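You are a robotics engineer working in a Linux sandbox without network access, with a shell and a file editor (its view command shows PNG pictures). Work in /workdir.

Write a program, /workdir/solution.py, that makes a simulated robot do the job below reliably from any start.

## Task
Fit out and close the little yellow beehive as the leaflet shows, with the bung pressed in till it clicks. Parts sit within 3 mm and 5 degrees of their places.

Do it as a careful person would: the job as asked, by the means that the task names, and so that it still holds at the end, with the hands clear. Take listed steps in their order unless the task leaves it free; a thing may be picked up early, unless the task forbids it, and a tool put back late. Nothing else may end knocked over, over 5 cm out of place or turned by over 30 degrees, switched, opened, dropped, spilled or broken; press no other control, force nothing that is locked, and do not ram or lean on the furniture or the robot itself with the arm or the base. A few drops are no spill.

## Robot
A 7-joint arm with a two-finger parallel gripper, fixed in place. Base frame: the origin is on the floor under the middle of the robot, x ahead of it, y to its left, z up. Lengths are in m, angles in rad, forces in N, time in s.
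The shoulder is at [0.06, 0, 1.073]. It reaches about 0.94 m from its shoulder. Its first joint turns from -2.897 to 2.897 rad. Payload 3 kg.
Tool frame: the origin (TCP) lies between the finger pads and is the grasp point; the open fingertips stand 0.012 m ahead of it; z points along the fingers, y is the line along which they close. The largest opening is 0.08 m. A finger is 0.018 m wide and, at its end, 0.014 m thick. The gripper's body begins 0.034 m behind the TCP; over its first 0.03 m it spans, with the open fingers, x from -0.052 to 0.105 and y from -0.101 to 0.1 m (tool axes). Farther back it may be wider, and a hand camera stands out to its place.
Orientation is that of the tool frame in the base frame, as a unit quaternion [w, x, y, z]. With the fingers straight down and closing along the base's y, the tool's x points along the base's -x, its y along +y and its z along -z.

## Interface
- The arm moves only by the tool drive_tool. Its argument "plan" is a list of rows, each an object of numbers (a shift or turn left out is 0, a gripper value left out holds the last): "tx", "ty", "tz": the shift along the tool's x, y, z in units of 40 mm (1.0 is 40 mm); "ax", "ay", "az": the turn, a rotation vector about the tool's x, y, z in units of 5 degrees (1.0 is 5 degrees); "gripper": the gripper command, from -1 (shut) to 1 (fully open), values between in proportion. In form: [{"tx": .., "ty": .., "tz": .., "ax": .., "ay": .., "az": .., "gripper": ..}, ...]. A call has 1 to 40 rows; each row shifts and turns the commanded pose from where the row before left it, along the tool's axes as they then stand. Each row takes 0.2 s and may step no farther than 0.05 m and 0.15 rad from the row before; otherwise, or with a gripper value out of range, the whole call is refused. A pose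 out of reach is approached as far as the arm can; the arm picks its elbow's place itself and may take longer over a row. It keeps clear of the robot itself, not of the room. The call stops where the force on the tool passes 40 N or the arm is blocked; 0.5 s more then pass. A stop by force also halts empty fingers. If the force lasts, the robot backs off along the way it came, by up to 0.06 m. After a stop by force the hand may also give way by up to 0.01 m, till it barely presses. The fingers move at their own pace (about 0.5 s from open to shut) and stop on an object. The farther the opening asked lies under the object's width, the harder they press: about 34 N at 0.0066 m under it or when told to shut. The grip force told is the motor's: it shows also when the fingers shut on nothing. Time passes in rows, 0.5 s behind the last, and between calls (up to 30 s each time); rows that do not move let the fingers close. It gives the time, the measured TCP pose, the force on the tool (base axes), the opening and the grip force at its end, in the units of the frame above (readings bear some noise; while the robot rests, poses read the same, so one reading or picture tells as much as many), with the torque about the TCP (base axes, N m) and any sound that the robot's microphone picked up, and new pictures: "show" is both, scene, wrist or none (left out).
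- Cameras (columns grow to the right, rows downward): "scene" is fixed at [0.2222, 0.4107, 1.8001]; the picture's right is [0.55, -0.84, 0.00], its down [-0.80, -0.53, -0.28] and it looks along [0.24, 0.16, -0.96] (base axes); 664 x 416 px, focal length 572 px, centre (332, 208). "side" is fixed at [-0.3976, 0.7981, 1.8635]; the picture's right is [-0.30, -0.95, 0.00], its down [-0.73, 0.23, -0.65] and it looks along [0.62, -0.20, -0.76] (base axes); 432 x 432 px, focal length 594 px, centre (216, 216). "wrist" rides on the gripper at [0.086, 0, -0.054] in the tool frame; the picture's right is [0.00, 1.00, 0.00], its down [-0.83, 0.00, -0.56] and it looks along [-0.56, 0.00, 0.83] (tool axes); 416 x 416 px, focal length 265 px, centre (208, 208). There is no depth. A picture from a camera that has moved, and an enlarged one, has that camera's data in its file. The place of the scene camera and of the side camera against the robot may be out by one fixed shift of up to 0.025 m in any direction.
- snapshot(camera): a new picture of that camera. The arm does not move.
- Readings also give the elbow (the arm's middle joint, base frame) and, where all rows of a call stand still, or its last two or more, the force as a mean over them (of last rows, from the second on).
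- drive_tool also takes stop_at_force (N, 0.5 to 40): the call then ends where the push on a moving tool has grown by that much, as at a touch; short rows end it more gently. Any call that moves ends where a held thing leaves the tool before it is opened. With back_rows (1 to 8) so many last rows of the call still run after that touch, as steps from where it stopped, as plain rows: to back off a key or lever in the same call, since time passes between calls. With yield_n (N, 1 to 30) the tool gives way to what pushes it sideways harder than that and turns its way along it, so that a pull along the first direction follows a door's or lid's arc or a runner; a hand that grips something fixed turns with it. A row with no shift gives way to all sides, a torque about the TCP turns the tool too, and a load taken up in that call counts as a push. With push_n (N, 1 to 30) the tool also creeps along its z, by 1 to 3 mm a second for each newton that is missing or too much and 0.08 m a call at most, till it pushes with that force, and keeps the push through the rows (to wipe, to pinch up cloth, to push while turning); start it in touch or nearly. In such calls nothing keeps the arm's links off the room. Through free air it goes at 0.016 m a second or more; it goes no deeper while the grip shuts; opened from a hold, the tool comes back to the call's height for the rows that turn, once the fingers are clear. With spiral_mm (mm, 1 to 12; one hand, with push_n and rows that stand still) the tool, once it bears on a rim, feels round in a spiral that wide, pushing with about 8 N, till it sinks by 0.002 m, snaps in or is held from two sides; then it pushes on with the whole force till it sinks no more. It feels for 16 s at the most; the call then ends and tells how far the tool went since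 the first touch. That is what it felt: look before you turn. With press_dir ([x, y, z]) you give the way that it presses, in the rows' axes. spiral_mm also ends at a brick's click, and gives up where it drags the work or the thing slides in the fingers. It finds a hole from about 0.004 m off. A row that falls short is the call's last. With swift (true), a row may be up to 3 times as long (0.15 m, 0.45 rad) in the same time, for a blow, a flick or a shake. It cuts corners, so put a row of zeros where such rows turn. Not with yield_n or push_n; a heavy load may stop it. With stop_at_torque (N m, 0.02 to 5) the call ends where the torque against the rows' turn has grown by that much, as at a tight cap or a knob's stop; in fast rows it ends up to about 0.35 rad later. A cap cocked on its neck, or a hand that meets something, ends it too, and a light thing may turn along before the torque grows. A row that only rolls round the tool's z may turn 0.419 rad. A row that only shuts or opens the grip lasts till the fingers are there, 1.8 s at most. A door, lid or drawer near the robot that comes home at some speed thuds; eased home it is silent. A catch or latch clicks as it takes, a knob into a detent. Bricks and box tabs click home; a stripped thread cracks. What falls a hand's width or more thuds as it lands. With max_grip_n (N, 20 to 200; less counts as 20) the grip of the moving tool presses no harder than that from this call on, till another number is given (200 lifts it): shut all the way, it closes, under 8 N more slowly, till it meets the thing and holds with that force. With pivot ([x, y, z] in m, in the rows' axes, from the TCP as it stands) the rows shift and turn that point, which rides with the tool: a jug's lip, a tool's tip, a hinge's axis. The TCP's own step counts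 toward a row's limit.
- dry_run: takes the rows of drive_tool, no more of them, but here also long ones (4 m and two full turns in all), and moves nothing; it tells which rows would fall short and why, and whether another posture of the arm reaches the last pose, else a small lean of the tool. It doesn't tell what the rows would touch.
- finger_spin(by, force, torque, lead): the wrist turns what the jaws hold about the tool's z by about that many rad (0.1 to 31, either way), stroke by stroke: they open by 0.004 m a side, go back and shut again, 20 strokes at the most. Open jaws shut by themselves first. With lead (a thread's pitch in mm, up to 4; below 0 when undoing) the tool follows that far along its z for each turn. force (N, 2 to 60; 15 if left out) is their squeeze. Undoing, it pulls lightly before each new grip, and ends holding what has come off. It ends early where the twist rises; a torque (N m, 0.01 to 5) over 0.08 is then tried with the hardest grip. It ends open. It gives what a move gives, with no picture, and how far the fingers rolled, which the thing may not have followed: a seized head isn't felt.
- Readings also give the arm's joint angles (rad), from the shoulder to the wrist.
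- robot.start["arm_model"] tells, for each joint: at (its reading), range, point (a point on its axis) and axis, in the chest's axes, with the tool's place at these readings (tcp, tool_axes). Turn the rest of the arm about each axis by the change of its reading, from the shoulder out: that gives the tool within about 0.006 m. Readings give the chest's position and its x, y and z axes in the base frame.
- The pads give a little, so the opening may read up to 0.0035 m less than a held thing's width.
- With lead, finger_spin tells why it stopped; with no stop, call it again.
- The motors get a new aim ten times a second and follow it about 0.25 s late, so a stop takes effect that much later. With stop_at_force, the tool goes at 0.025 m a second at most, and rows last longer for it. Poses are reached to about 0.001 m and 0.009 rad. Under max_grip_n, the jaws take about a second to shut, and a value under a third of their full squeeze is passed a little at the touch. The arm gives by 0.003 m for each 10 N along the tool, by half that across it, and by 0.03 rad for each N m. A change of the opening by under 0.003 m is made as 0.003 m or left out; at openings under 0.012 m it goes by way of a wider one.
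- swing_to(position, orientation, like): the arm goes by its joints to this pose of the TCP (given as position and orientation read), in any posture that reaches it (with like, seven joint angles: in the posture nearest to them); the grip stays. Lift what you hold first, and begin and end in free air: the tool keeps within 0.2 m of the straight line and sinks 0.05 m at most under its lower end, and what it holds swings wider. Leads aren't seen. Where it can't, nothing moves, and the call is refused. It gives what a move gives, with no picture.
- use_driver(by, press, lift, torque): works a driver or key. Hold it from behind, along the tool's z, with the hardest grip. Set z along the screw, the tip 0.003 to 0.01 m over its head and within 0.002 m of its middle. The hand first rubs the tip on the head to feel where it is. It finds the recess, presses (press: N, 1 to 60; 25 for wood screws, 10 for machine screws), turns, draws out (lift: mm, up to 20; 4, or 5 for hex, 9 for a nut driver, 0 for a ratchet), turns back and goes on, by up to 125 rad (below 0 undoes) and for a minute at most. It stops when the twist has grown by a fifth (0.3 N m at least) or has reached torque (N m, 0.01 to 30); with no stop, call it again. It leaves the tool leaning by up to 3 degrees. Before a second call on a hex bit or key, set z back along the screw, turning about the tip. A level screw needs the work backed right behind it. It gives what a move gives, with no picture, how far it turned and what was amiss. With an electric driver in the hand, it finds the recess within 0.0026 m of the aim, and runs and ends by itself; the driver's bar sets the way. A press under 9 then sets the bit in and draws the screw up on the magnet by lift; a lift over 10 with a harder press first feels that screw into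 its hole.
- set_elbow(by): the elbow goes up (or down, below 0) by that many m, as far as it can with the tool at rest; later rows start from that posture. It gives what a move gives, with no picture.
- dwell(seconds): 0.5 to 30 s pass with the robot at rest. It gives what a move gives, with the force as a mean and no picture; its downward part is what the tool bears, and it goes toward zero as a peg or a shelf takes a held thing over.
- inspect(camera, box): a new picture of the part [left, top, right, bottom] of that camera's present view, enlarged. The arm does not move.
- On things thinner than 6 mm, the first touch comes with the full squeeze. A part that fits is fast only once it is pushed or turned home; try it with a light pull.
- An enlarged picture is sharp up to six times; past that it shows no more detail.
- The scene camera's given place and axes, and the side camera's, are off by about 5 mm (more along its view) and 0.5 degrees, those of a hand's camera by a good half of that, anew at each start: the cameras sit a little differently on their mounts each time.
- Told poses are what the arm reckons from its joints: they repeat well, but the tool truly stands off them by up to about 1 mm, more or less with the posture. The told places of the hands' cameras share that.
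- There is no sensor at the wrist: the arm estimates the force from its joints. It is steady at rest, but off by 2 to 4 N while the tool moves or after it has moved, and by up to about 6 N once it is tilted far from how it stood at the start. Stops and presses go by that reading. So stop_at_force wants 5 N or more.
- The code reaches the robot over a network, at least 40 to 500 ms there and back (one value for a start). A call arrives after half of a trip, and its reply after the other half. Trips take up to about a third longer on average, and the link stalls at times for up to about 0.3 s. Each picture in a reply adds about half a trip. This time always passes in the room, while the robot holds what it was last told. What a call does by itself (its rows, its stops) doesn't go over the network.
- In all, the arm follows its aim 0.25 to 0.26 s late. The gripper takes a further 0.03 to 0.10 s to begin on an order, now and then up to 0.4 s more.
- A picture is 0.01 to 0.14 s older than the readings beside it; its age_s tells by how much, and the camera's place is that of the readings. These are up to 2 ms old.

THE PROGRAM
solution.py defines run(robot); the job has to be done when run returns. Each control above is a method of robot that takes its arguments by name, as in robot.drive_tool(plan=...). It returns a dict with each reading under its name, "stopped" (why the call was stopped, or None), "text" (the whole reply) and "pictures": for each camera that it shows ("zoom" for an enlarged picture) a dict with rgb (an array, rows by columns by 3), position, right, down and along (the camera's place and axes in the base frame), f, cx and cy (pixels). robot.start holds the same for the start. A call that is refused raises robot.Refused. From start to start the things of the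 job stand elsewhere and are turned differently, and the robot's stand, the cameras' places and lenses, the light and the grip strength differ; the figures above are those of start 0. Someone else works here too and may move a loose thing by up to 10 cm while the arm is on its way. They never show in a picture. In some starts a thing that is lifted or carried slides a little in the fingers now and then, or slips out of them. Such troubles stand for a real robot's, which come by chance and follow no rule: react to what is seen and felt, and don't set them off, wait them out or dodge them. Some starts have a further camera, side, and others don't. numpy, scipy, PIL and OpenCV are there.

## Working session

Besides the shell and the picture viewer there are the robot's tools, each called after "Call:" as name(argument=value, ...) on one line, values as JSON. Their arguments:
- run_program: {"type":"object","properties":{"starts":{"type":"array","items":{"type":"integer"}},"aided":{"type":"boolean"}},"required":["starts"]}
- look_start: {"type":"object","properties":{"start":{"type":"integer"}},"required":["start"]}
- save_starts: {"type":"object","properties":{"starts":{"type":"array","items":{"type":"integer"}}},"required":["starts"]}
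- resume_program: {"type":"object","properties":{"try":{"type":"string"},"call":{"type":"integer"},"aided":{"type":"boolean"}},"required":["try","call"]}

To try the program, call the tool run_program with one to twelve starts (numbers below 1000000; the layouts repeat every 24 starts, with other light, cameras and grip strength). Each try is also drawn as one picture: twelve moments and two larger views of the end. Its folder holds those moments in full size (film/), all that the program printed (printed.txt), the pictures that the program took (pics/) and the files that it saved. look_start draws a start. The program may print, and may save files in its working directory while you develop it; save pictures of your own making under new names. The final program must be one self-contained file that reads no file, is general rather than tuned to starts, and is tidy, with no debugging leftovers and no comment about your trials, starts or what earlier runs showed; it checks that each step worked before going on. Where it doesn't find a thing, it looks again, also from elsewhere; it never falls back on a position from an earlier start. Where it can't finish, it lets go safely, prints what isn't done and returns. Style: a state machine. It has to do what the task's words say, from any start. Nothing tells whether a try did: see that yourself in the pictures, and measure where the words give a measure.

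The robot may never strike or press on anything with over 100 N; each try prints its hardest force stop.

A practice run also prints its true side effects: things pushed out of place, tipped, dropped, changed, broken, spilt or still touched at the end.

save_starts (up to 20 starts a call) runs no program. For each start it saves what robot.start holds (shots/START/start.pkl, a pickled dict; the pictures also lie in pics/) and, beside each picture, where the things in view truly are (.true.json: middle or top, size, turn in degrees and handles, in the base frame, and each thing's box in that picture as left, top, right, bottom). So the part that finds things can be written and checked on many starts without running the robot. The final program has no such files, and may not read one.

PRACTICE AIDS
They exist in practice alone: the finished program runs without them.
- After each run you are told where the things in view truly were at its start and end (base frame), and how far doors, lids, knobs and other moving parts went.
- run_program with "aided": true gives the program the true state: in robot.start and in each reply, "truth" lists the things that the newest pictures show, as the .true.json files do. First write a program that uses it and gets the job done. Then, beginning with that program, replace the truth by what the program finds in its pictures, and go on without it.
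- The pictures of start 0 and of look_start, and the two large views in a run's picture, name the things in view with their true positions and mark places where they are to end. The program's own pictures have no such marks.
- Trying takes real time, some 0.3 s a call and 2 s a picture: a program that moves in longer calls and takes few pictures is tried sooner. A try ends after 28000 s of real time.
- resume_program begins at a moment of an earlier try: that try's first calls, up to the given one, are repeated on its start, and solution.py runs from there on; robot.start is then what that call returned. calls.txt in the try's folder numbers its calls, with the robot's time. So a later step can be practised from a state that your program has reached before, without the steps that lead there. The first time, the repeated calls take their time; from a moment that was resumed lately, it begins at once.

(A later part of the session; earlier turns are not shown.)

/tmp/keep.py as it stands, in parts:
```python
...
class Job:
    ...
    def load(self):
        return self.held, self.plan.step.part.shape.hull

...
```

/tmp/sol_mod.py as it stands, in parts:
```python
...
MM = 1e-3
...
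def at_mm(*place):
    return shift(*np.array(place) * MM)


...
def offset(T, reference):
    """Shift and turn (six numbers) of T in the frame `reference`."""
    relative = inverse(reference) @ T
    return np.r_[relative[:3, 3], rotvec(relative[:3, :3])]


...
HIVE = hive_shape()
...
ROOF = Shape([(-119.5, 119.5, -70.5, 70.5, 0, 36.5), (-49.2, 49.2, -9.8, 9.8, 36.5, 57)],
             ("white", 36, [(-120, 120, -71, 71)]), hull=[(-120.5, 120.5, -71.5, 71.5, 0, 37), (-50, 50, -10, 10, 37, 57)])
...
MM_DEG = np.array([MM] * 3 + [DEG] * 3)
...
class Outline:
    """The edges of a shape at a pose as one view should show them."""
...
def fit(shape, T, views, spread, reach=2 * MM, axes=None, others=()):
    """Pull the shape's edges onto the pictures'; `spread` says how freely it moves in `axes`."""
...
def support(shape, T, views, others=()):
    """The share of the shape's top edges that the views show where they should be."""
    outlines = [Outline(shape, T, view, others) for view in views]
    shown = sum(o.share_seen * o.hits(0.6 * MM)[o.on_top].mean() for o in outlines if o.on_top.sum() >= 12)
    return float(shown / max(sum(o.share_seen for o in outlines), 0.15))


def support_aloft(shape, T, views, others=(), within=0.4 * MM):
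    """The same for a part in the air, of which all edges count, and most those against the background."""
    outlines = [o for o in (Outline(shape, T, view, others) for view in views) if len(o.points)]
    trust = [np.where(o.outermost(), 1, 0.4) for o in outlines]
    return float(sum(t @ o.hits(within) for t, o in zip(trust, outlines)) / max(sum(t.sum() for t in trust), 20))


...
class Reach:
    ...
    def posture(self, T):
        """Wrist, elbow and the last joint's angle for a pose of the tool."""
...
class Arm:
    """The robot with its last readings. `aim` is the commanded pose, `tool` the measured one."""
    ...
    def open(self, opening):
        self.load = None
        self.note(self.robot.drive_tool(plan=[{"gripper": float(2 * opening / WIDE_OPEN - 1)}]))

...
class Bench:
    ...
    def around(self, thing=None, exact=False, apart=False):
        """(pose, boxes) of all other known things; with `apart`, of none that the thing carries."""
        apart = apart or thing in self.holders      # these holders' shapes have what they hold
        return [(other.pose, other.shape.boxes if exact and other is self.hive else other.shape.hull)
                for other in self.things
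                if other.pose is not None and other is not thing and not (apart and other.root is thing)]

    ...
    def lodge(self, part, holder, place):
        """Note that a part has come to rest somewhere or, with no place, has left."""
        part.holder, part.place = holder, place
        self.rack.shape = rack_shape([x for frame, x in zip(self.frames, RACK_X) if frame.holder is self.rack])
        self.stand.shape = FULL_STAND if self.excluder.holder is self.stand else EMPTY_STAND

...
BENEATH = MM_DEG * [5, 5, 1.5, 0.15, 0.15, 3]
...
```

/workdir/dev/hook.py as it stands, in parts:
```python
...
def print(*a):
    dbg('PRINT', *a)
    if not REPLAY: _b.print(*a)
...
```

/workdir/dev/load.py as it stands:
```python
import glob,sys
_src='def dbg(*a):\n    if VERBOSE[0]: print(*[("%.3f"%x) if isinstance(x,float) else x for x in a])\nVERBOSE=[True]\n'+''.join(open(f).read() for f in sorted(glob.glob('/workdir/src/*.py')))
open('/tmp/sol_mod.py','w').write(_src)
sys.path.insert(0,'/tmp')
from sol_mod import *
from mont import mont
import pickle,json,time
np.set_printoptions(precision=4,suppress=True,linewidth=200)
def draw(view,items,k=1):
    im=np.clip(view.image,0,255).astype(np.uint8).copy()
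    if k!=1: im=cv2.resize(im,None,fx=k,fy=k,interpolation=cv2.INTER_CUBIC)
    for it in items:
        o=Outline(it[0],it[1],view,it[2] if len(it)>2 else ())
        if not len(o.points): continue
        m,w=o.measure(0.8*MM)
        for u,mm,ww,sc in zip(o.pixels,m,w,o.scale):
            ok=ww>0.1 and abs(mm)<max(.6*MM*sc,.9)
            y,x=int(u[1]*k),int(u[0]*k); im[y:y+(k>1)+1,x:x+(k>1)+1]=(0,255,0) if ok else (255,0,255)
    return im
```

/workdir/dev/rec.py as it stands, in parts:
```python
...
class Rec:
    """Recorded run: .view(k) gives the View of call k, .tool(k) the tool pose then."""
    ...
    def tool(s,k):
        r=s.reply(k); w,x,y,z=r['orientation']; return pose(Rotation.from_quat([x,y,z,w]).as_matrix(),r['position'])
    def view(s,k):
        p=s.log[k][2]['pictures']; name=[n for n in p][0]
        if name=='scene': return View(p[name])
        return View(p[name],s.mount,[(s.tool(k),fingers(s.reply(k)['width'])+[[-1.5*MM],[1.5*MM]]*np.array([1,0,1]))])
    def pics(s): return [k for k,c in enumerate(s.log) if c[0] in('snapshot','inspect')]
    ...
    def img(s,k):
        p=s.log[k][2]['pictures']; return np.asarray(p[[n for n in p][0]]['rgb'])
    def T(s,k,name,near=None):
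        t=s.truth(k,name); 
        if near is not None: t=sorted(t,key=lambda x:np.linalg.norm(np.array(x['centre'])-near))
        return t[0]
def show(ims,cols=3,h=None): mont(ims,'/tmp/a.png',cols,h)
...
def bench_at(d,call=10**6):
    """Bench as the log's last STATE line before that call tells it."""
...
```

Call:
run_program(starts=[5,54], aided=true)

```text
start 5: the program ran to its end; ended at 909 s after 442 calls; force stops 0; side effects: none; picture: runs/024_start5/film.png
truly, at the start (base frame, m): comb frame middle [0.808, -0.084, 0.797], turned -90.0 degrees; comb frame middle [0.808, -0.131, 0.797], turned -90.0 degrees; comb frame middle [0.809, -0.178, 0.797], turned -90.0 degrees; comb frame middle [0.809, -0.225, 0.797], turned -90.0 degrees; queen excluder middle [0.643, -0.061, 0.789], turned -90.0 degrees; bee feeder middle [0.61, -0.147, 0.784], turned -115.0 degrees; entrance block middle [0.894, -0.304, 0.751], turned -88.0 degrees; crown board middle [0.808, 0.359, 0.75], turned -94.0 degrees; hive roof middle [0.628, 0.361, 0.768], turned -90.0 degrees; feed hole bung middle [0.617, -0.242, 0.749], turned -44.0 degrees
truly, at the end (base frame, m): comb frame middle [0.745, 0.179, 0.797], turned -90.0 degrees; comb frame middle [0.745, 0.146, 0.797], turned -90.0 degrees; comb frame middle [0.746, 0.111, 0.797], turned -90.0 degrees; comb frame middle [0.745, 0.077, 0.797], turned -90.0 degrees; queen excluder middle [0.744, 0.054, 0.794], turned -90.0 degrees; bee feeder middle [0.744, 0.029, 0.794], turned -90.0 degrees; entrance block middle [0.794, -0.176, 0.751], turned -66.0 degrees; crown board middle [0.808, 0.359, 0.75], turned -94.0 degrees; hive roof middle [0.628, 0.361, 0.768], turned -90.0 degrees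; feed hole bung middle [0.617, -0.242, 0.749], turned -44.0 degrees; mating hive body middle [0.727, 0.1, 0.79], turned -90.0 degrees; excluder holder middle [0.643, -0.063, 0.751], turned -90.0 degrees
Not done: entrance block, frame holder, crown board, bung, roof

start 54: the program ran to its end; ended at 812 s after 420 calls; force stops 0; side effects: none; picture: runs/024_start54/film.png
truly, at the start (base frame, m): comb frame middle [0.511, 0.484, 0.797], turned -46.0 degrees; comb frame middle [0.544, 0.451, 0.797], turned -46.0 degrees; comb frame middle [0.577, 0.417, 0.797], turned -46.0 degrees; comb frame middle [0.61, 0.384, 0.797], turned -46.0 degrees; queen excluder middle [0.415, 0.351, 0.789], turned -69.0 degrees; bee feeder middle [0.531, 0.293, 0.784], turned -151.0 degrees; entrance block middle [0.705, 0.505, 0.751], turned 143.0 degrees; crown board middle [0.183, 0.81, 0.75], turned -42.0 degrees; hive roof middle [0.099, 0.662, 0.768], turned -48.0 degrees; feed hole bung middle [0.438, 0.248, 0.749], turned 71.0 degrees; excluder holder middle [0.415, 0.349, 0.751], turned -69.0 degrees
truly, at the end (base frame, m): comb frame middle [0.293, 0.619, 0.797], turned -45.0 degrees; comb frame middle [0.318, 0.594, 0.797], turned -45.0 degrees; comb frame middle [0.342, 0.57, 0.797], turned -45.0 degrees; comb frame middle [0.366, 0.546, 0.797], turned -45.0 degrees; queen excluder middle [0.383, 0.529, 0.794], turned -45.0 degrees; bee feeder middle [0.4, 0.512, 0.794], turned 135.0 degrees; entrance block middle [0.54, 0.434, 0.751], turned 111.0 degrees; crown board middle [0.183, 0.81, 0.75], turned -42.0 degrees; hive roof middle [0.099, 0.662, 0.768], turned -48.0 degrees; feed hole bung middle [0.438, 0.248, 0.749],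 turned 71.0 degrees; mating hive body middle [0.337, 0.549, 0.79], turned -45.0 degrees; excluder holder middle [0.414, 0.351, 0.751], turned -69.0 degrees; beehive leaflet middle [0.519, 0.731, 0.873], turned -45.0 degrees
Not done: entrance block, frame holder, crown board, bung, roof
```

```bash
cd /workdir/dev; python ev.py 024; for r in 024_start5 024_start54; do W=150 ./lg $r CLEARING | grep -v "STOP touch\|at grasp" | head -75; echo; done
```

```text
024_start5 443 BAD 1.0 2.2 1.0 1.4 0.0 1.0 329.6/24 284.7/4 378.6 300.0 REVIEW feeder 0@70 OFFSEAT!@114 FOUND!@129 HELD1@290 CLEARING!@314 HELD1@388 UNREACHED!@404 BLOCKED@404 UNREACHED!@405 UNREACHED!@407 BLOCKED@407 UNREACHED!@408 UNREACHED!@410 BLOCKED@410 UNREACHED!@411 UNREACHED!@413 BLOCKED@413 UNREACHED!@414 UNREACHED!@416 BLOCKED@416 UNREACHED!@417 UNREACHED!@419 BLOCKED@419 UNREACHED!@420 U
024_start54 421 BAD 0.8 2.3 0.7 0.8 0.8 0.7 280.7/24 315.3/3 340.9 284.8/3 HELD1@45 HELD1@48 REVIEW excluder holder@72 CLEARING!@296 HELD1@364 HELD1@367 HELD1@370 UNREACHED!@382 BLOCKED@382 UNREACHED!@383 UNREACHED!@385 BLOCKED@385 UNREACHED!@386 UNREACHED!@388 BLOCKED@388 UNREACHED!@389 UNREACHED!@391 BLOCKED@391 UNREACHED!@392 UNREACHED!@394 BLOCKED@394 UNREACHED!@395 UNREACHED!@397 BLOCKED@397 UNREA
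[314] CLEARING! frame holder [514. -2. 19. 0 0 -0.]
[314] == GLANCE frame holder
[319] == CHOOSE frame holder
[319] plan 2.134 [-2.4 54. 94.6] tilt 24 entry [ 0 0. 0 0 0 0.] drop 0.000
[323] find hive body False 0.560
[323] find entrance block False 0.560
[323] find bung False 0.560
[325] follow frame holder 0.902 [ 0.2 -0.4 0 0 0 0.1] seen 0.905
[327] follow frame holder 0.932 [ 0 0. 0 0 0 -0.] seen 0.468
[338] shut 12.000 [ 0.33 -0.43 -0.24 -0.31 -0.02 0.15] [ 1.9 -0.1 0.3]
[344] held 0.803 [-0.2 0.1 0.1 0 -0.1 0.1]
[350] mouth True [0 0.4 9.8 0.2 0.1 -0.1]
[351] down False [ 0.2 -0.4 0.5 -0.1 0.1 -0.2] [ 0.4 0.1 -2. ]
[356] follow crown board 0.809 [ 0.1 -0.1 0.2 0 0 0 ] seen 0.249
[356] CHECK frame holder 0.886 [ 0.2 0.3 -0.1 -0.1 0.1 0 ] rival 0.899 [ 0.1 0.1 -0.4 -0.2 0.1 0 ]
[356] == GLANCE entrance block
[363] == CHOOSE entrance block
[363] plan 6.310 [0 -4.5 21.7] tilt 48 entry [ 0 -2. 0 -18. 0 16.] drop 0.000 STAGING [274. 50. -1. 0 0. 0.] lean 0.000
[365] find bung False 0.560
[367] follow entrance block 1.000 [-0.1 -0.6 0 0. 0 1.3] seen 1.000
[369] follow entrance block 1.000 [ 0.2 -0.1 0.1 0 0. 0.3] seen 1.000
[380] shut 54.200 [ 0.54 0.27 0.16 -0.03 0.09 -0.05] [ 0.7 -1. -0.2]
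[388] HELD1 0.482 [ 3.4 0 -2.2 0.1 -0.1 0 ]
[397] mouth True [ 0.3 0.7 9.7 0.2 0 0.2]
[398] down False [-0.4 1. 0.8 0.2 0.1 0.3] [ 2. -0.1 0.4]
[401] == GLANCE entrance block
[404] UNREACHED! row 6 (row 6: joint 7 at its end (1 is at the shoulder); short by 0.018 m and 0.035 rad)
[404] BLOCKED
[404] == BACK_OFF entrance block
[405] UNREACHED! row 2 (row 2: joint 7 at its end (1 is at the shoulder); short by 0.003 m and 0.0 rad)
[405] == GLANCE entrance block
[407] UNREACHED! row 2 (row 2: joint 7 at its end (1 is at the shoulder); short by 0.005 m and 0.017 rad)
[407] BLOCKED
[407] == BACK_OFF entrance block
[408] UNREACHED! row 1 (row 1: joint 7 at its end (1 is at the shoulder); short by 0.004 m and 0.0 rad)
[408] == GLANCE entrance block
[410] UNREACHED! row 2 (row 2: joint 7 at its end (1 is at the shoulder); short by 0.006 m and 0.017 rad)
[410] BLOCKED
[410] == BACK_OFF entrance block
[411] UNREACHED! row 1 (row 1: joint 7 at its end (1 is at the shoulder); short by 0.005 m and 0.0 rad)
[411] == GLANCE entrance block
[413] UNREACHED! row 2 (row 2: joint 7 at its end (1 is at the shoulder); short by 0.006 m and 0.017 rad)
[413] BLOCKED
[413] == BACK_OFF entrance block
[414] UNREACHED! row 1 (row 1: joint 7 at its end (1 is at the shoulder); short by 0.004 m and 0.0 rad)
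[414] == GLANCE entrance block
[416] UNREACHED! row 2 (row 2: joint 7 at its end (1 is at the shoulder); short by 0.006 m and 0.017 rad)
[416] BLOCKED
[416] == BACK_OFF entrance block
[417] UNREACHED! row 1 (row 1: joint 7 at its end (1 is at the shoulder); short by 0.005 m and 0.0 rad)
[417] == GLANCE entrance block
[419] UNREACHED! row 2 (row 2: joint 7 at its end (1 is at the shoulder); short by 0.006 m and 0.017 rad)
[419] BLOCKED
[419] == BACK_OFF entrance block
[420] UNREACHED! row 1 (row 1: joint 7 at its end (1 is at the shoulder); short by 0.004 m and 0.0 rad)
[420] == GLANCE entrance block
[422] UNREACHED! row 2 (row 2: joint 7 at its end (1 is at the shoulder); short by 0.007 m and 0.017 rad)
[422] BLOCKED
[422] == BACK_OFF entrance block
[423] UNREACHED! row 1 (row 1: joint 7 at its end (1 is at the shoulder); short by 0.004 m and 0.0 rad)
[423] == GLANCE entrance block
[425] UNREACHED! row 2 (row 2: joint 7 at its end (1 is at the shoulder); short by 0.005 m and 0.017 rad)
[425] BLOCKED
[425] == BACK_OFF entrance block
[426] UNREACHED! row 1 (row 1: joint 7 at its end (1 is at the shoulder); short by 0.006 m and 0.0 rad)
[426] == GLANCE entrance block
[428] UNREACHED! row 3 (row 3: joint 7 at its end (1 is at the shoulder); short by 0.012 m and 0.035 rad)
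[428] BLOCKED
[428] == BACK_OFF entrance block
[429] UNREACHED! row 2 (row 2: joint 7 at its end (1 is at the shoulder); short by 0.003 m and 0.0 rad)
[429] == GLANCE entrance block
[431] UNREACHED! row 2 (row 2: joint 7 at its end (1 is at the shoulder); short by 0.008 m and 0.017 rad)
[431] BLOCKED
[431] == BACK_OFF entrance block
[432] UNREACHED! row 1 (row 1: joint 7 at its end (1 is at the shoulder); short by 0.005 m and 0.0 rad)

[296] CLEARING! frame holder [532. 6. 19. 0 0 0.]
[296] == GLANCE frame holder
[301] == CHOOSE frame holder
[301] plan 4.428 [-2.8 54. 94.8] tilt 28 entry [ 0 0. 0 0 0 -0.] drop 0.000
[305] find entrance block False 0.560
[307] follow frame holder 0.948 [ 0.2 0.2 -0.2 0 0 0 ] seen 0.907
[309] follow frame holder 0.920 [ 0.1 0.1 0 0 0 0 ] seen 0.481
[320] shut 12.000 [-0.27 -0.15 -0.33 -0.11 -0.54 -0.2 ] [ 1. 0.6 -0.2]
[326] held 0.815 [ 0.1 0.1 0.1 0 0.7 0 ]
[331] mouth True [-0.5 -0.1 9.9 -0.2 0.3 0.1]
[332] down False [ 0.3 -0.8 1.1 -0.2 0.2 0.1] [ 0.3 -0.4 -1.9]
[337] follow crown board 0.829 [-0.3 -0.3 -0.1 0 0 0 ] seen 0.263
[337] CHECK frame holder 0.945 [0 0.3 -0.2 -0.1 0 0.1] rival 0.951 [0 0.1 -0.4 -0.2 0 0.1]
[337] == GLANCE entrance block
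[344] == CHOOSE entrance block
[344] plan 3.099 [0 -4.2 21.9] tilt 44 entry [ 0 2. 0 17. 0 -17.] drop 0.000 STAGING [225. 50. -1. 0 0. -0.] lean 0.000
[349] follow entrance block 1.000 [ 0.3 -0.3 0 0 0 0.5] seen 1.000
[351] follow entrance block 1.000 [-0.2 -0.5 0 0. 0 0 ] seen 1.000
[358] shut 54.200 [ 0.43 -0.16 -0.04 -0.55 -0.11 -0.22] [2.1 0.5 0 ]
[364] HELD1 0.504 [ 0.1 0 4.3 0.1 -2.5 -0.1]
[367] HELD1 0.641 [ 8.4 0 -0.3 0.1 -0.2 -0.1]
[370] HELD1 0.484 [ 9.8 0 2.6 0.1 -0.3 -0.1]
[375] mouth True [ 0.1 0.1 10.2 0.3 -0.5 -0.1]
[376] down False [ 0.1 0.3 6.4 0.3 -0.5 -0.1] [1.2 0.8 1.7]
[379] == GLANCE entrance block
[382] UNREACHED! row 6 (row 6: joint 5, 6 at its end (1 is at the shoulder); short by 0.017 m and 0.052 rad)
[382] BLOCKED
[382] == BACK_OFF entrance block
[383] UNREACHED! row 1 (row 1: joint 5, 6 at its end (1 is at the shoulder); short by 0.005 m and 0.0 rad)
[383] == GLANCE entrance block
[385] UNREACHED! row 2 (row 2: joint 5, 6 at its end (1 is at the shoulder); short by 0.004 m and 0.017 rad)
[385] BLOCKED
[385] == BACK_OFF entrance block
[386] UNREACHED! row 1 (row 1: joint 5, 6 at its end (1 is at the shoulder); short by 0.006 m and 0.0 rad)
[386] == GLANCE entrance block
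[388] UNREACHED! row 2 (row 2: joint 5, 6 at its end (1 is at the shoulder); short by 0.004 m and 0.017 rad)
[388] BLOCKED
[388] == BACK_OFF entrance block
[389] UNREACHED! row 1 (row 1: joint 5, 6 at its end (1 is at the shoulder); short by 0.005 m and 0.0 rad)
[389] == GLANCE entrance block
[391] UNREACHED! row 2 (row 2: joint 5, 6 at its end (1 is at the shoulder); short by 0.004 m and 0.017 rad)
[391] BLOCKED
[391] == BACK_OFF entrance block
[392] UNREACHED! row 1 (row 1: joint 5, 6 at its end (1 is at the shoulder); short by 0.005 m and 0.0 rad)
[392] == GLANCE entrance block
[394] UNREACHED! row 3 (row 3: joint 5, 6 at its end (1 is at the shoulder); short by 0.009 m and 0.035 rad)
[394] BLOCKED
[394] == BACK_OFF entrance block
[395] UNREACHED! row 1 (row 1: joint 5, 6 at its end (1 is at the shoulder); short by 0.006 m and 0.0 rad)
[395] == GLANCE entrance block
[397] UNREACHED! row 3 (row 3: joint 5, 6 at its end (1 is at the shoulder); short by 0.01 m and 0.035 rad)
[397] BLOCKED
[397] == BACK_OFF entrance block
[398] UNREACHED! row 2 (row 2: joint 5, 6 at its end (1 is at the shoulder); short by 0.01 m and 0.017 rad)
[398] == GLANCE entrance block
[400] UNREACHED! row 2 (row 2: joint 5, 6 at its end (1 is at the shoulder); short by 0.005 m and 0.017 rad)
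[400] BLOCKED
[400] == BACK_OFF entrance block
[401] UNREACHED! row 1 (row 1: joint 5, 6 at its end (1 is at the shoulder); short by 0.006 m and 0.0 rad)
[401] == GLANCE entrance block
[403] UNREACHED! row 2 (row 2: joint 5, 6 at its end (1 is at the shoulder); short by 0.005 m and 0.017 rad)
[403] BLOCKED
[403] == BACK_OFF entrance block
[404] UNREACHED! row 1 (row 1: joint 5, 6 at its end (1 is at the shoulder); short by 0.005 m and 0.0 rad)
[404] == GLANCE entrance block
[406] UNREACHED! row 2 (row 2: joint 5, 6 at its end (1 is at the shoulder); short by 0.005 m and 0.017 rad)
[406] BLOCKED
[406] == BACK_OFF entrance block
[407] UNREACHED! row 1 (row 1: joint 5, 6 at its end (1 is at the shoulder); short by 0.006 m and 0.0 rad)
[407] == GLANCE entrance block
[409] UNREACHED! row 2 (row 2: joint 5, 6 at its end (1 is at the shoulder); short by 0.005 m and 0.017 rad)
[409] BLOCKED
[409] == BACK_OFF entrance block
[410] UNREACHED! row 1 (row 1: joint 5, 6 at its end (1 is at the shoulder); short by 0.006 m and 0.0 rad)
[410] == GLANCE entrance block
```

```bash
cd /workdir/dev; cat > joints.py <<'E'
from rec import *
class Rb: pass
R=Rec(sys.argv[1]); r=Rb(); r.start=R.log[0][2]; a=Arm(r); last=None
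for k in range(int(sys.argv[2]),int(sys.argv[3])):
    c=R.log[k]
    if 'position' not in c[2] or c[0] in('snapshot','inspect'): continue
    q=np.array(c[2]['joint angles'])
    if last is not None and np.abs(q-last).max()<0.1: continue
    last=q; T=R.tool(k); w,e,s=a.reach.posture(T)
    print(k,c[0][:5],np.round(q,2),'model spin %.2f'%s,'elbow z %.2f/%.2f'%(c[2]['elbow'][2],e[2]),np.round(T[:3,3],2),'z',np.round(T[:3,2],2))
E
python joints.py 024_start5 360 410; python joints.py 024_start54 340 388; python - <<'E'
import pickle,numpy as np
np.set_printoptions(precision=3,suppress=True)
s=pickle.load(open('/workdir/shots/0/start.pkl','rb'))
for k,v in s['arm_model'].items(): print(k,np.array(v).tolist())
E
```

```text
360 drive [-0.06  0.19  0.22  1.83 -0.06  0.75 -3.1 ] model spin -3.14 elbow z 1.37/1.37 [0.73 0.1  1.12] z [ 0.37  0.05 -0.93]
362 drive [-0.34  0.84 -0.03  0.79  0.02  1.13 -3.16] model spin -3.15 elbow z 1.22/1.22 [ 0.85 -0.29  1.12] z [ 0.35 -0.13 -0.93]
364 drive [-0.29  1.07 -0.09  1.16  0.02  0.08 -3.06] model spin -3.00 elbow z 1.15/1.15 [ 0.89 -0.3   0.91] z [ 0.69 -0.29 -0.67]
368 drive [-0.33  1.4  -0.05  0.87 -0.03  0.03 -3.04] model spin -3.03 elbow z 1.05/1.05 [ 0.89 -0.3   0.79] z [ 0.69 -0.28 -0.67]
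371 drive [-0.34  1.49 -0.04  0.76 -0.04  0.05 -3.05] model spin -3.06 elbow z 1.02/1.02 [ 0.89 -0.3   0.77] z [ 0.69 -0.27 -0.67]
381 drive [-0.32  1.41 -0.05  0.87  0.02  0.02 -3.1 ] model spin -3.06 elbow z 1.04/1.04 [ 0.89 -0.3   0.78] z [ 0.69 -0.27 -0.67]
382 drive [-0.31  1.12  0.16  1.24  1.12 -0.09 -1.74] model spin -1.05 elbow z 1.14/1.15 [ 0.85 -0.25  0.81] z [ 0.72 -0.15 -0.68]
383 drive [-0.53  1.08  0.44  1.25  2.53 -0.08 -0.02] model spin 1.28 elbow z 1.16/1.19 [ 0.79 -0.18  0.78] z [ 0.75 -0.01 -0.66]
384 drive [-0.53  1.06  0.44  1.28  2.5  -0.07  0.16] model spin 1.42 elbow z 1.16/1.19 [ 0.79 -0.18  0.78] z [ 0.74  0.   -0.67]
385 set_e [-0.2   0.96  0.03  1.44  2.17  0.14  0.83] model spin 1.42 elbow z 1.19/1.19 [ 0.79 -0.17  0.78] z [ 0.74  0.   -0.67]
401 drive [-0.28  0.76  0.15  1.58  1.88  0.06  1.07] model spin 1.74 elbow z 1.25/1.25 [ 0.79 -0.18  0.87] z [ 0.74  0.   -0.67]
403 drive [ 0.45  0.42 -0.75  1.76  1.15  0.42  2.08] model spin -3.72 elbow z 1.34/1.35 [ 0.79 -0.18  1.12] z [ 0.74 -0.   -0.67]
404 drive [ 0.94  0.87 -1.47  1.78  1.57  0.86  2.07] model spin -3.59 elbow z 1.27/1.36 [ 0.78 -0.13  1.12] z [ 0.7   0.01 -0.72]
340 drive [ 0.93  0.07  0.25  1.98 -0.09  0.75 -2.41] model spin -2.44 elbow z 1.38/1.38 [0.31 0.59 1.11] z [ 0.17  0.3  -0.94]
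341 drive [ 0.86  0.    0.23  2.08 -0.01  0.68 -3.14] model spin -3.14 elbow z 1.39/1.39 [0.34 0.55 1.11] z [ 0.18  0.33 -0.93]
343 drive [ 0.66  0.62  0.01  1.18 -0.01  0.96 -3.14] model spin -3.15 elbow z 1.28/1.28 [0.69 0.5  1.12] z [ 0.3   0.23 -0.93]
345 drive [ 0.87  0.85 -0.3   1.39  0.96  0.56 -0.45] model spin -0.14 elbow z 1.22/1.23 [0.7  0.5  0.91] z [ 0.23  0.51 -0.83]
346 drive [ 0.86  0.87 -0.34  1.36  1.32  0.68  1.54] model spin 1.83 elbow z 1.22/1.23 [0.7  0.5  0.91] z [ 0.17  0.67 -0.72]
350 drive [ 0.8   1.11 -0.26  1.22  1.44  0.61  1.39] model spin 1.69 elbow z 1.14/1.15 [0.7  0.5  0.79] z [ 0.17  0.67 -0.72]
360 drive [ 1.1   0.6  -0.3   1.88  2.46  0.1   0.83] model spin 1.41 elbow z 1.29/1.29 [0.54 0.44 0.86] z [ 0.49  0.49 -0.72]
361 drive [ 1.16  0.78 -0.38  1.83  2.63  0.23  0.75] model spin 0.41 elbow z 1.25/1.25 [0.54 0.44 0.78] z [ 0.5   0.49 -0.72]
379 drive [ 1.12  0.56 -0.31  1.91  2.49  0.1   0.8 ] model spin 1.36 elbow z 1.30/1.30 [0.54 0.43 0.87] z [ 0.5   0.49 -0.71]
381 drive [ 0.02  0.4   0.99  1.64  2.4  -0.57  0.54] model spin -3.25 elbow z 1.35/1.39 [0.53 0.43 1.11] z [ 0.5   0.49 -0.71]
382 drive [ 0.44  0.3   0.47  1.59  2.85 -0.57  0.19] model spin -3.19 elbow z 1.35/1.39 [0.5  0.45 1.11] z [ 0.46  0.48 -0.75]
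at [0.67771, -0.31887, 0.00384, 2.44433, 0.00157, 1.01683, 0.68068]
range [[-2.86234, 2.86234], [-1.72788, 1.72788], [-2.86234, 2.86234], [0.10472, 3.03687], [-2.86234, 2.86234], [-0.57596, 3.12414], [-3.64774, 2.07694]]
point [[0.06, 0.0, 0.0], [0.06, 0.0, 0.0], [-0.0172, -0.0621, 0.3001], [0.0437, -0.0127, 0.3259], [0.331, 0.2201, 0.1938], [0.331, 0.2201, 0.1938], [0.3994, 0.2754, 0.0867]]
axis [[0.0, 0.0, 1.0], [-0.627, 0.7791, 0.0], [-0.2442, -0.1965, 0.9496], [-0.6299, 0.7767, -0.0012], [0.6606, 0.5349, -0.5267], [-0.6292, 0.7772, 0.0001], [-0.0007, -0.0004, -1.0]]
slides [False, False, False, False, False, False, False]
tcp [0.3993, 0.2754, -0.0133]
tool_axes [[-1.0, 0.0001, 0.0007], [0.0001, 1.0, -0.0004], [-0.0007, -0.0004, -1.0]]
```

```bash
cd /workdir/dev; cat > /tmp/t.py <<'E'
from rec import *
for d in sorted(glob.glob('/workdir/runs/01[89]_*')+glob.glob('/workdir/runs/02[04]_*')):
    try: R=Rec(d); q=np.array([[k,*c[2]['joint angles']] for k,c in enumerate(R.log) if 'joint angles' in c[2]]); q[0]
    except Exception as e: continue
    a=q[q[:,6].argmin()]; b=q[np.abs(q[:,5]).argmax()]
    print(d.split('/')[-1],'min q6',int(a[0]),np.round(a[5:],2),'max q5',int(b[0]),np.round(b[5:],2))
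E
PYTHONPATH=$PYTHONPATH:. python /tmp/t.py; grep -n "== .*block" ../runs/020_start32/log.txt | head -30 | cut -d' ' -f1,3 | tr '\n' ' '
```

```text
018_start10 min q6 10 [-0.35  0.08 -2.86] max q5 103 [0.8 0.8 1.1]
018_start2 min q6 10 [-0.27  0.12 -2.92] max q5 60 [-0.56  0.54 -2.71]
018_start3 min q6 11 [ 0.12  0.06 -3.23] max q5 81 [0.64 0.65 0.82]
018_start4 min q6 11 [-0.46  0.09 -2.79] max q5 36 [ 0.62  1.38 -0.16]
018_start6 min q6 11 [-0.07  0.06 -3.09] max q5 131 [ 0.5   0.83 -0.46]
018_start7 min q6 11 [-0.74  0.09 -2.57] max q5 11 [-0.74  0.09 -2.57]
019_start1 min q6 11 [-0.26  0.07 -2.94] max q5 11 [-0.26  0.07 -2.94]
019_start28 min q6 11 [-0.26  0.08 -2.94] max q5 92 [1.18 1.21 1.04]
019_start30 min q6 11 [-0.19  0.06 -3.  ] max q5 278 [ 0.47  1.06 -2.03]
020_start1 min q6 11 [-0.08  0.06 -3.08] max q5 433 [ 0.59  1.11 -2.14]
020_start28 min q6 11 [-0.12  0.06 -3.05] max q5 107 [1.1  0.91 0.99]
020_start32 min q6 365 [ 0.04 -0.27 -2.86] max q5 339 [1.33 1.04 1.15]
020_start34 min q6 11 [ 0.11  0.05 -3.22] max q5 171 [-1.07  1.79 -3.65]
024_start5 min q6 382 [ 1.12 -0.09 -1.74] max q5 383 [ 2.53 -0.08 -0.02]
024_start54 min q6 398 [ 2.85 -0.58  0.2 ] max q5 385 [ 2.86 -0.57  0.18]
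209:[288] GLANCE 212:[295] CHOOSE 214:[295] LOCATE 218:[300] GRASP 222:[314] CARRY 224:[315] INSERT 229:[328] RELEASE 230:[331] GLANCE 232:[337] CHOOSE 234:[337] LOCATE 238:[343] GRASP 242:[353] CARRY 244:[356] INSERT 250:[365] RELEASE 251:[368] CHECK 
```

```bash
cd /workdir/dev; python joints.py 020_start32 337 378;  python joints.py 020_start1 5 16; grep "plan" ../runs/020_start1/log.txt | cut -c1-80 | sed -n 7,8p; python joints.py 020_start1 295 345
```

```text
338 drive [ 1.24  0.6  -0.86  1.97  1.23  0.8  -0.56] model spin -0.14 elbow z 1.30/1.33 [0.63 0.31 0.91] z [ 0.12  0.43 -0.9 ]
339 drive [ 1.2   0.67 -0.92  1.9   1.33  1.04  1.15] model spin 1.50 elbow z 1.29/1.32 [0.63 0.31 0.91] z [ 0.01  0.53 -0.85]
340 set_e [ 0.83  0.49 -0.46  1.92  1.08  0.83  1.23] model spin 1.50 elbow z 1.32/1.32 [0.63 0.31 0.91] z [ 0.01  0.53 -0.85]
344 drive [ 0.74  0.73 -0.33  1.85  1.29  0.72  1.04] model spin 1.35 elbow z 1.26/1.26 [0.63 0.31 0.79] z [ 0.02  0.53 -0.85]
354 drive [ 0.82  0.55 -0.15  2.04  1.31  0.37 -0.71] model spin -0.33 elbow z 1.30/1.30 [0.56 0.38 0.83] z [ 0.14  0.48 -0.86]
355 drive [ 1.11  0.44 -0.12  2.24  0.41 -0.08 -2.67] model spin -2.19 elbow z 1.33/1.33 [0.44 0.5  0.89] z [ 0.34  0.39 -0.85]
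356 drive [ 1.32  0.48 -0.32  2.24  0.08 -0.09 -2.93] model spin -2.50 elbow z 1.32/1.32 [0.42 0.53 0.88] z [ 0.38  0.38 -0.85]
360 drive [ 1.24  0.71 -0.24  2.16  0.05 -0.25 -2.87] model spin -2.10 elbow z 1.26/1.27 [0.42 0.53 0.79] z [ 0.38  0.38 -0.85]
368 drive [ 1.32  0.46 -0.33  2.24 -0.01 -0.08 -2.85] model spin -2.51 elbow z 1.32/1.32 [0.42 0.53 0.88] z [ 0.37  0.37 -0.85]
370 drive [ 1.68  0.5  -0.75  2.03  0.65  0.66 -0.78] model spin -0.40 elbow z 1.32/1.34 [0.41 0.52 0.91] z [ 0.05  0.17 -0.98]
373 drive [ 1.88  0.19 -0.98  1.84  0.26  1.04 -0.5 ] model spin -0.37 elbow z 1.38/1.38 [0.41 0.51 1.12] z [ 0.05  0.17 -0.98]
374 drive [ 1.47  0.3  -0.62  1.74  0.25  0.79 -3.29] model spin -3.14 elbow z 1.36/1.36 [0.49 0.55 1.12] z [ 0.23  0.29 -0.93]
376 drive [ 1.39  0.86 -0.36  0.8   0.31  1.14 -3.24] model spin -3.14 elbow z 1.22/1.22 [0.35 0.79 1.12] z [ 0.13  0.35 -0.93]
5 drive [ 0.81  0.22  0.01  1.83 -0.    1.09  1.78] model spin 1.78 elbow z 1.36/1.36 [0.48 0.45 1.05] z [ 0.  0. -1.]
7 drive [ 0.7  -0.04  0.07  2.24  0.01  0.77 -0.01] model spin -0.00 elbow z 1.39/1.39 [0.45 0.38 1.05] z [ 0.12  0.12 -0.98]
9 drive [ 0.77  0.22  0.08  1.83 -0.21  1.11 -1.41] model spin -1.46 elbow z 1.36/1.36 [0.49 0.44 1.05] z [ 0.12 -0.12 -0.99]
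11 drive [ 0.84 -0.2  -0.09  2.67 -0.08  0.06 -3.08] model spin -3.15 elbow z 1.40/1.40 [0.43 0.36 1.03] z [ 0.41  0.4  -0.82]
13 drive [ 0.86 -0.37 -0.09  2.57 -0.08  0.33 -3.08] model spin -3.14 elbow z 1.40/1.40 [0.43 0.36 1.12] z [ 0.41  0.4  -0.82]
14 drive [ 0.89 -0.06 -0.12  2.14 -0.01  0.67 -3.13] model spin -3.14 elbow z 1.39/1.39 [0.49 0.42 1.12] z [ 0.27  0.26 -0.93]
[292] plan 4.299 [ -0.  -12.4  27.6] tilt 24 entry [ 0. -0.  0.  0. -0.  0.] dro
[347] plan 0.793 [-49.   -1.2  20.6] tilt 12 entry [0. 0. 0. 0. 0. 0.] drop 0.00
295 set_e [ 1.71  0.55 -0.22  1.68  0.01  1.32 -0.25] model spin -0.20 elbow z 1.30/1.30 [0.1  0.59 0.91] z [ 0.08 -0.4  -0.92]
299 drive [ 1.67  0.76 -0.17  1.68  0.02  1.12 -0.23] model spin -0.18 elbow z 1.25/1.25 [0.1  0.59 0.79] z [ 0.07 -0.4  -0.91]
314 drive [ 1.31  0.66 -0.37  1.6   0.16  1.3  -0.26] model spin -0.13 elbow z 1.28/1.28 [0.39 0.51 0.89] z [-0.15 -0.34 -0.93]
315 drive [ 0.94  1.05 -0.4   0.92  0.29  1.64 -0.17] model spin -0.05 elbow z 1.16/1.17 [0.58 0.47 0.88] z [-0.28 -0.29 -0.92]
326 drive [ 0.91  1.2  -0.35  0.87  0.29  1.53 -0.16] model spin -0.05 elbow z 1.11/1.12 [0.58 0.47 0.79] z [-0.28 -0.29 -0.92]
338 drive [ 0.91  1.05 -0.35  0.89  0.25  1.65 -0.15] model spin -0.05 elbow z 1.16/1.17 [0.58 0.47 0.89] z [-0.28 -0.29 -0.92]
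340 drive [ 0.64  0.73  0.09  1.38  0.02  1.19 -2.7 ] model spin -2.71 elbow z 1.25/1.25 [0.58 0.46 0.91] z [-0.16 -0.05 -0.99]
343 drive [ 0.62  0.65  0.13  1.   -0.    1.66 -2.67] model spin -2.69 elbow z 1.28/1.28 [0.58 0.46 1.12] z [-0.16 -0.05 -0.99]
344 drive [ 0.62 -0.06  0.15  2.14  0.01  0.68 -3.14] model spin -3.14 elbow z 1.39/1.39 [0.49 0.42 1.12] z [ 0.26  0.26 -0.93]
```

```bash
cd /workdir/dev; cat > errs.py <<'E'
import sys,pickle,glob,re,numpy as np
np.set_printoptions(precision=1,suppress=True,linewidth=200)
SEAT={'queen excluder':[(46,0,54)],'bee feeder':[(73,0,54)],'comb frame':[(x,0,57) for x in(22,-12,-46,-80)],'entrance block':[(-30,-73,21)],'crown board':[(0,0,110)],'feed hole bung':[(0,0,109)],'hive roof':[(0,0,118.5)]}
for p in sys.argv[1:]:
  for d in sorted(glob.glob('/workdir/runs/%s*'%p)):
    log=sum((pickle.load(open(f,'rb')) for f in sorted(glob.glob(d+'/rec*.pkl'))),[])
    tr={}
    for c in log:
        new={}
        for t in c[2].get('truth') or []: new.setdefault(t['name'],[]).append(t)
        for k,v in new.items():
            if len(v)>=len(tr.get(k,[])): tr[k]=v
    tr=sum(tr.values(),[])
    if not tr: continue
    h=[t for t in tr if 'mating' in t['name']][0]; a=np.radians(h['yaw']); R=np.array([[np.cos(a),-np.sin(a),0],[np.sin(a),np.cos(a),0],[0,0,1]])
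    o=np.array([*h['centre'][:2],h['foot_top_z'][0]])+R@[0,.018,0]; out=[]
    for n,seats in SEAT.items():
        for s in seats:
            e=min(((t['centre']-o)@R*1000-s for t in tr if t['name']==n),key=np.linalg.norm)
            out.append('%4.1f,%4.1f'%tuple(e[:2]) if np.linalg.norm(e)<9 else '    -    ')
    print(d.split('/')[-1][:3]+d.split('start')[1].rjust(4),'|'.join(out))
E
python errs.py 020 024 019_start28 019_start30 018_start3; ./rng 024_start5 105 131 150
```

```text
020   1 -0.7,-1.0|-0.2,-0.3|-0.1,-0.3|-0.0,-0.3| 0.0,-0.3| 0.1,-0.3|-0.4, 0.6|-0.7, 1.1|-0.7, 1.1|-2.1, 1.1
020  28 -0.0,-0.3| 1.2,-0.3| 1.3,-0.3| 0.7,-1.0| 0.0,-0.3| 0.8, 0.4|-0.4, 0.6| 0.0,-1.0| 0.0,-1.0|    -    
020  32 -0.7, 0.4|-0.9, 0.4|-0.1, 1.1|-0.0, 1.1|-0.7, 0.4|-0.6, 0.4| 0.3,-0.2| 0.7, 1.1| 0.7, 1.1| 1.4, 1.8
020  34 -0.0, 1.1|-0.9, 0.4|    -    |    -    |    -    |    -    |    -    |    -    |    -    |    -    
024   5  0.0,-1.0|-2.0,-1.0| 1.0,-0.0| 1.0, 1.0| 0.0, 0.0| 1.0, 0.0|    -    |    -    |    -    |    -    
024  54  0.7, 0.4|-2.3, 0.4| 0.6, 0.4| 0.7, 0.4| 0.7, 0.4|-0.6, 0.4|    -    |    -    |    -    |    -    
019  28 -0.7, 0.4|-0.9, 0.4| 0.6,-1.0| 0.7, 0.4| 0.0,-0.3| 0.1,-1.7|    -    |    -    |    -    |    -    
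019  30  0.7, 0.4|-0.9, 0.4| 0.6,-1.0|-0.0,-0.3| 0.0, 1.1| 0.1, 1.1|    -    |    -    |    -    |    -    
018   3 -0.0,-0.3| 2.7,-0.3| 0.6, 0.4| 0.7, 0.4| 0.0, 1.1|    -    |    -    |    -    |    -    |    -    
[109] follow hive body 0.987 [-0.1 0.2 0 0 0 0. ] seen 0.551
[109] CHECK feeder 0.489 [-1.9 0.1 0 0 0 -0.6] rival 0.535 [-6.1 -4.8 7.1 -0.8 0.1 -0.2]
[111] follow hive body 0.977 [-0.2 -0.1 -0.1 0 0 0 ] seen 0.567
[111] CHECK feeder 0.595 [-1.9 -0.4 0 0 0 -0.2] rival 0.602 [-1.9 0.3 -0.7 0.6 0.1 -0.2]
[114] follow hive body 0.925 [0 0 -0.4 0 0. 0 ] seen 0.867
[114] CHECK feeder 0.583 [-1.8 -0.3 -0.1 -0.1 -0.1 -0.2] rival 0.618 [-1.6 -0.8 -0.2 -0.7 -0.2 -0.1]
[114] OFFSEAT!
[114] == RECOVER feeder
[123] follow hive body 0.957 [ 0.2 0 -0.1 0.1 0 0 ] seen 0.669
[127] follow hive body 0.963 [-0.1 0 -0.4 0 0 0 ] seen 0.541
[129] follow hive body 0.911 [-0.1 0 0 0 0 0. ] seen 0.957
[129] FOUND! 0.758 0.413 [71.6 -0.6 9.6 -0.6 -0.4 -0.2] middle [0.7441 0.0287 0.7939] lean 0.802
[129] == GLANCE comb frame 1
```

```bash
cd /workdir/dev; for r in 024_start54 024_start5 018_start3; do W=110 ./lg $r "GLANCE feeder" | sed '/GLANCE comb/q' | grep -v "STOP touch\|find \|==" | head -16; echo; done
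```

```text
[72] REVIEW excluder holder 0.004
[72] plan 0.268 [-0.8 0 82.1] tilt 8 entry [0. 0 0. 0 0. 0.] drop 0.000
[77] follow feeder 0.879 [-0.5 1.3 0.3 0 0 -1.3] seen 0.950
[79] follow feeder 0.906 [ 0.2 0.1 0.1 0 0 0.1] seen 0.810
[85] at grasp [ 0.11 0.16 -0.38 0.19 0.02 -0.11] [0.8 0.7 1.5]
[86] shut 12.000 [0 0.11 -0.19 0.19 0.02 -0.11] [0.8 0.5 1.4]
[93] held 0.928 [ 0.6 -0.2 -0.2 -0.2 -0.2 0 ]
[93] follow hive body 1.000 [0 -0.3 -0.1 0 0 0. ] seen 0.184
[102] mouth True [-1.1 0.3 94.1 -0.1 0.3 0.2]
[104] down False [-1.8 0.6 0.2 0 0 0.1] [-0.1 -0.2 1.4]
[109] follow hive body 0.981 [ 0 0.3 -0.4 0.1 0 0 ] seen 0.911
[109] CHECK feeder 0.864 [-1.7 -0.1 0 0 -0.2 0 ] rival 0.876 [-0.8 -1.1 0.4 -1.1 -0.8 0.2]

[70] REVIEW feeder 0.005
[70] plan 0.420 [-1.2 0 82.6] tilt 12 entry [ 0 0. 0 0 0. 0.] drop 0.000
[75] follow feeder 0.916 [ 0.7 -1.1 0.2 0 0. 4.2] seen 0.950
[77] follow feeder 0.920 [0 -0.5 0 0 0. 0.3] seen 0.810
[87] at grasp [-0.47 -0.29 0.27 0.01 -0.09 0.03] [ 0.9 -0.2 0.3]
[88] shut 12.000 [-0.36 -0.33 0.19 0.01 -0.09 0.03] [0.8 0 0.6]
[94] held 0.860 [ 0.9 -0.1 -0.6 0.1 -0.3 0 ]
[94] follow hive body 0.965 [-0.1 0 0.1 0 0 0 ] seen 0.344
[102] mouth True [ 0.1 -0.3 94. -0.3 -0.1 0 ]
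[104] down False [ 2.2 -0.1 0.3 -0.1 -0.1 0 ] [0.8 0.2 1.3]
[109] follow hive body 0.987 [-0.1 0.2 0 0 0 0. ] seen 0.551
[109] CHECK feeder 0.489 [-1.9 0.1 0 0 0 -0.6] rival 0.535 [-6.1 -4.8 7.1 -0.8 0.1 -0.2]
[111] follow hive body 0.977 [-0.2 -0.1 -0.1 0 0 0 ] seen 0.567
[111] CHECK feeder 0.595 [-1.9 -0.4 0 0 0 -0.2] rival 0.602 [-1.9 0.3 -0.7 0.6 0.1 -0.2]
[114] follow hive body 0.925 [0 0 -0.4 0 0. 0 ] seen 0.867
[114] CHECK feeder 0.583 [-1.8 -0.3 -0.1 -0.1 -0.1 -0.2] rival 0.618 [-1.6 -0.8 -0.2 -0.7 -0.2 -0.1]
```

```bash
cd /workdir/dev; for r in 020_start1 020_start32; do W=110 ./lg $r "GLANCE roof" | grep -v "STOP touch\|find \|==" | head -16; echo; done; grep -h "CHECK\|down " ../runs/020_start1/log.txt | grep -v "==" | tail -8 | cut -c1-130
```

```text
[432] plan 0.279 [-1.2 0 51.6] tilt 12 entry [0. 0 0. 0 0. 0.] drop 0.000
[437] follow roof 0.939 [ 0.3 -0.2 -0.2 0 0 0 ] seen 0.854
[439] follow roof 0.859 [1.4 0.1 0.4 0 0. 0 ] seen 0.616
[449] at grasp [ 0.22 -0.09 0.47 -0.08 0.01 -0.01] [-0.2 -0.2 1. ]
[450] shut 19.900 [ 0.16 -0.02 0.46 0.02 -0.03 0 ] [-0.6 -0.1 1. ]
[454] HELD1 0.756 [ 0.1 -0.1 -1. -0.1 -1. 0 ]
[463] mouth True [-0.2 -0.3 19.1 -0.1 0.1 0.1]
[464] down False [ 0.4 -0.3 1.5 0 -0.3 0.1] [ 0.8 -0.3 -1. ]
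[469] CHECK roof 0.960 [-1.7 0.4 0 -0.1 0 0.3] rival 0.966 [-1.8 0.2 -0.2 -0.2 0 0.3]
[470] cpu 50.160

[460] plan 0.460 [-0.8 0 51.1] tilt 8 entry [0. 0 0. 0 0. 0.] drop 0.000
[464] follow roof 0.975 [ 0.5 0 0.1 0 0 0 ] seen 0.735
[466] follow roof 0.866 [0.4 0.1 0.4 0 0. 0 ] seen 0.598
[476] at grasp [-0.33 -0.07 -0.25 0.06 -0.24 0.16] [ 0.3 1. -1.1]
[477] shut 20.000 [ 0.42 -0.06 0.06 0.07 -0.24 0.05] [ 1. 0.5 -1.2]
[482] HELD1 0.589 [0 -0.1 0 0 -1. 0 ]
[489] mouth True [ 0 0.3 18.8 0.1 0.1 -0.3]
[490] down False [-0.3 0.9 -0.4 0.1 0.6 -0.2] [-0.1 0 -4.5]
[495] CHECK roof 0.963 [ 1.1 0.7 0 0 0 -0.1] rival 0.966 [ 1.1 1. -0.1 0.3 0.1 -0.1]
[496] cpu 52.842

[335] down False [-0.1 -0.1  0.3 -0.   0.1  0.2] [-0.5 -0.6  2. ]
[341] CHECK entrance block 0.887 [-0.  -0.3 -0.   0.   0.  -0.4] rival 0.816 [-0.4  0.   0.6  1.4  0.6 -0.1]
[375] down False [ 0.1  0.5  0.  -0.   0.1  0.3] [-1.5 -1.6  1.9]
[380] CHECK crown board 0.972 [ 0.3  0.9  0.  -0.   0.   0.4] rival 0.974 [ 0.3  1.   0.2 -0.   0.   0.4]
[419] down False [ 0.1 -0.1  2.   0.2 -0.1  0. ] [-0.9 -0.4  1.2]
[426] CHECK bung 0.859 [ 0.1  0.5  0.  -0.  -0.  -0. ] rival 0.872 [ 0.1  0.   0.6 -0.6 -0.3 -0. ]
[464] down False [ 0.4 -0.3  1.5 -0.  -0.3  0.1] [ 0.8 -0.3 -1. ]
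[469] CHECK roof 0.960 [-1.7  0.4 -0.  -0.1  0.   0.3] rival 0.966 [-1.8  0.2 -0.2 -0.2  0.   0.3]
```

```bash
cd /workdir/dev; cat > /tmp/t.py <<'E'
from rec import *
ims=[]
for d,k in (('020_start1',469),('020_start32',495)):
    R=Rec(d); b=bench_at(d,k); b.lodge(b.roof,b.board,at_mm(0,0,-10)); v=R.view(k)
    oth=b.around(b.hive,True); o=Outline(HIVE,b.hive.pose,v,oth)
    T=fit(HIVE,b.hive.pose,[v],BENEATH,3*MM,others=oth)
    print(o.share_seen,len(o.points),offset(T,b.hive.pose)/MM_DEG,support(HIVE,T,[v],oth),support_aloft(HIVE,T,[v],oth,.6*MM))
    ims.append(draw(v,[(HIVE,T,oth),(ROOF,b.roof.pose)],1))
    k=[j for j in R.pics() if j<k]; ims.append(R.img(k[-1]))
show(ims,4,400)
E
PYTHONPATH=$PYTHONPATH:. python /tmp/t.py
```

```text
0.0 107 [ 0.2828 -0.3185  0.289  -0.0028  0.0002  0.0128] 0.0 0.9717118205311143
0.19836065573770492 245 [ 0.0547  0.2647  0.1216 -0.0019 -0.0014 -0.0033] 0.8256680965423584 0.8666868155832447
```

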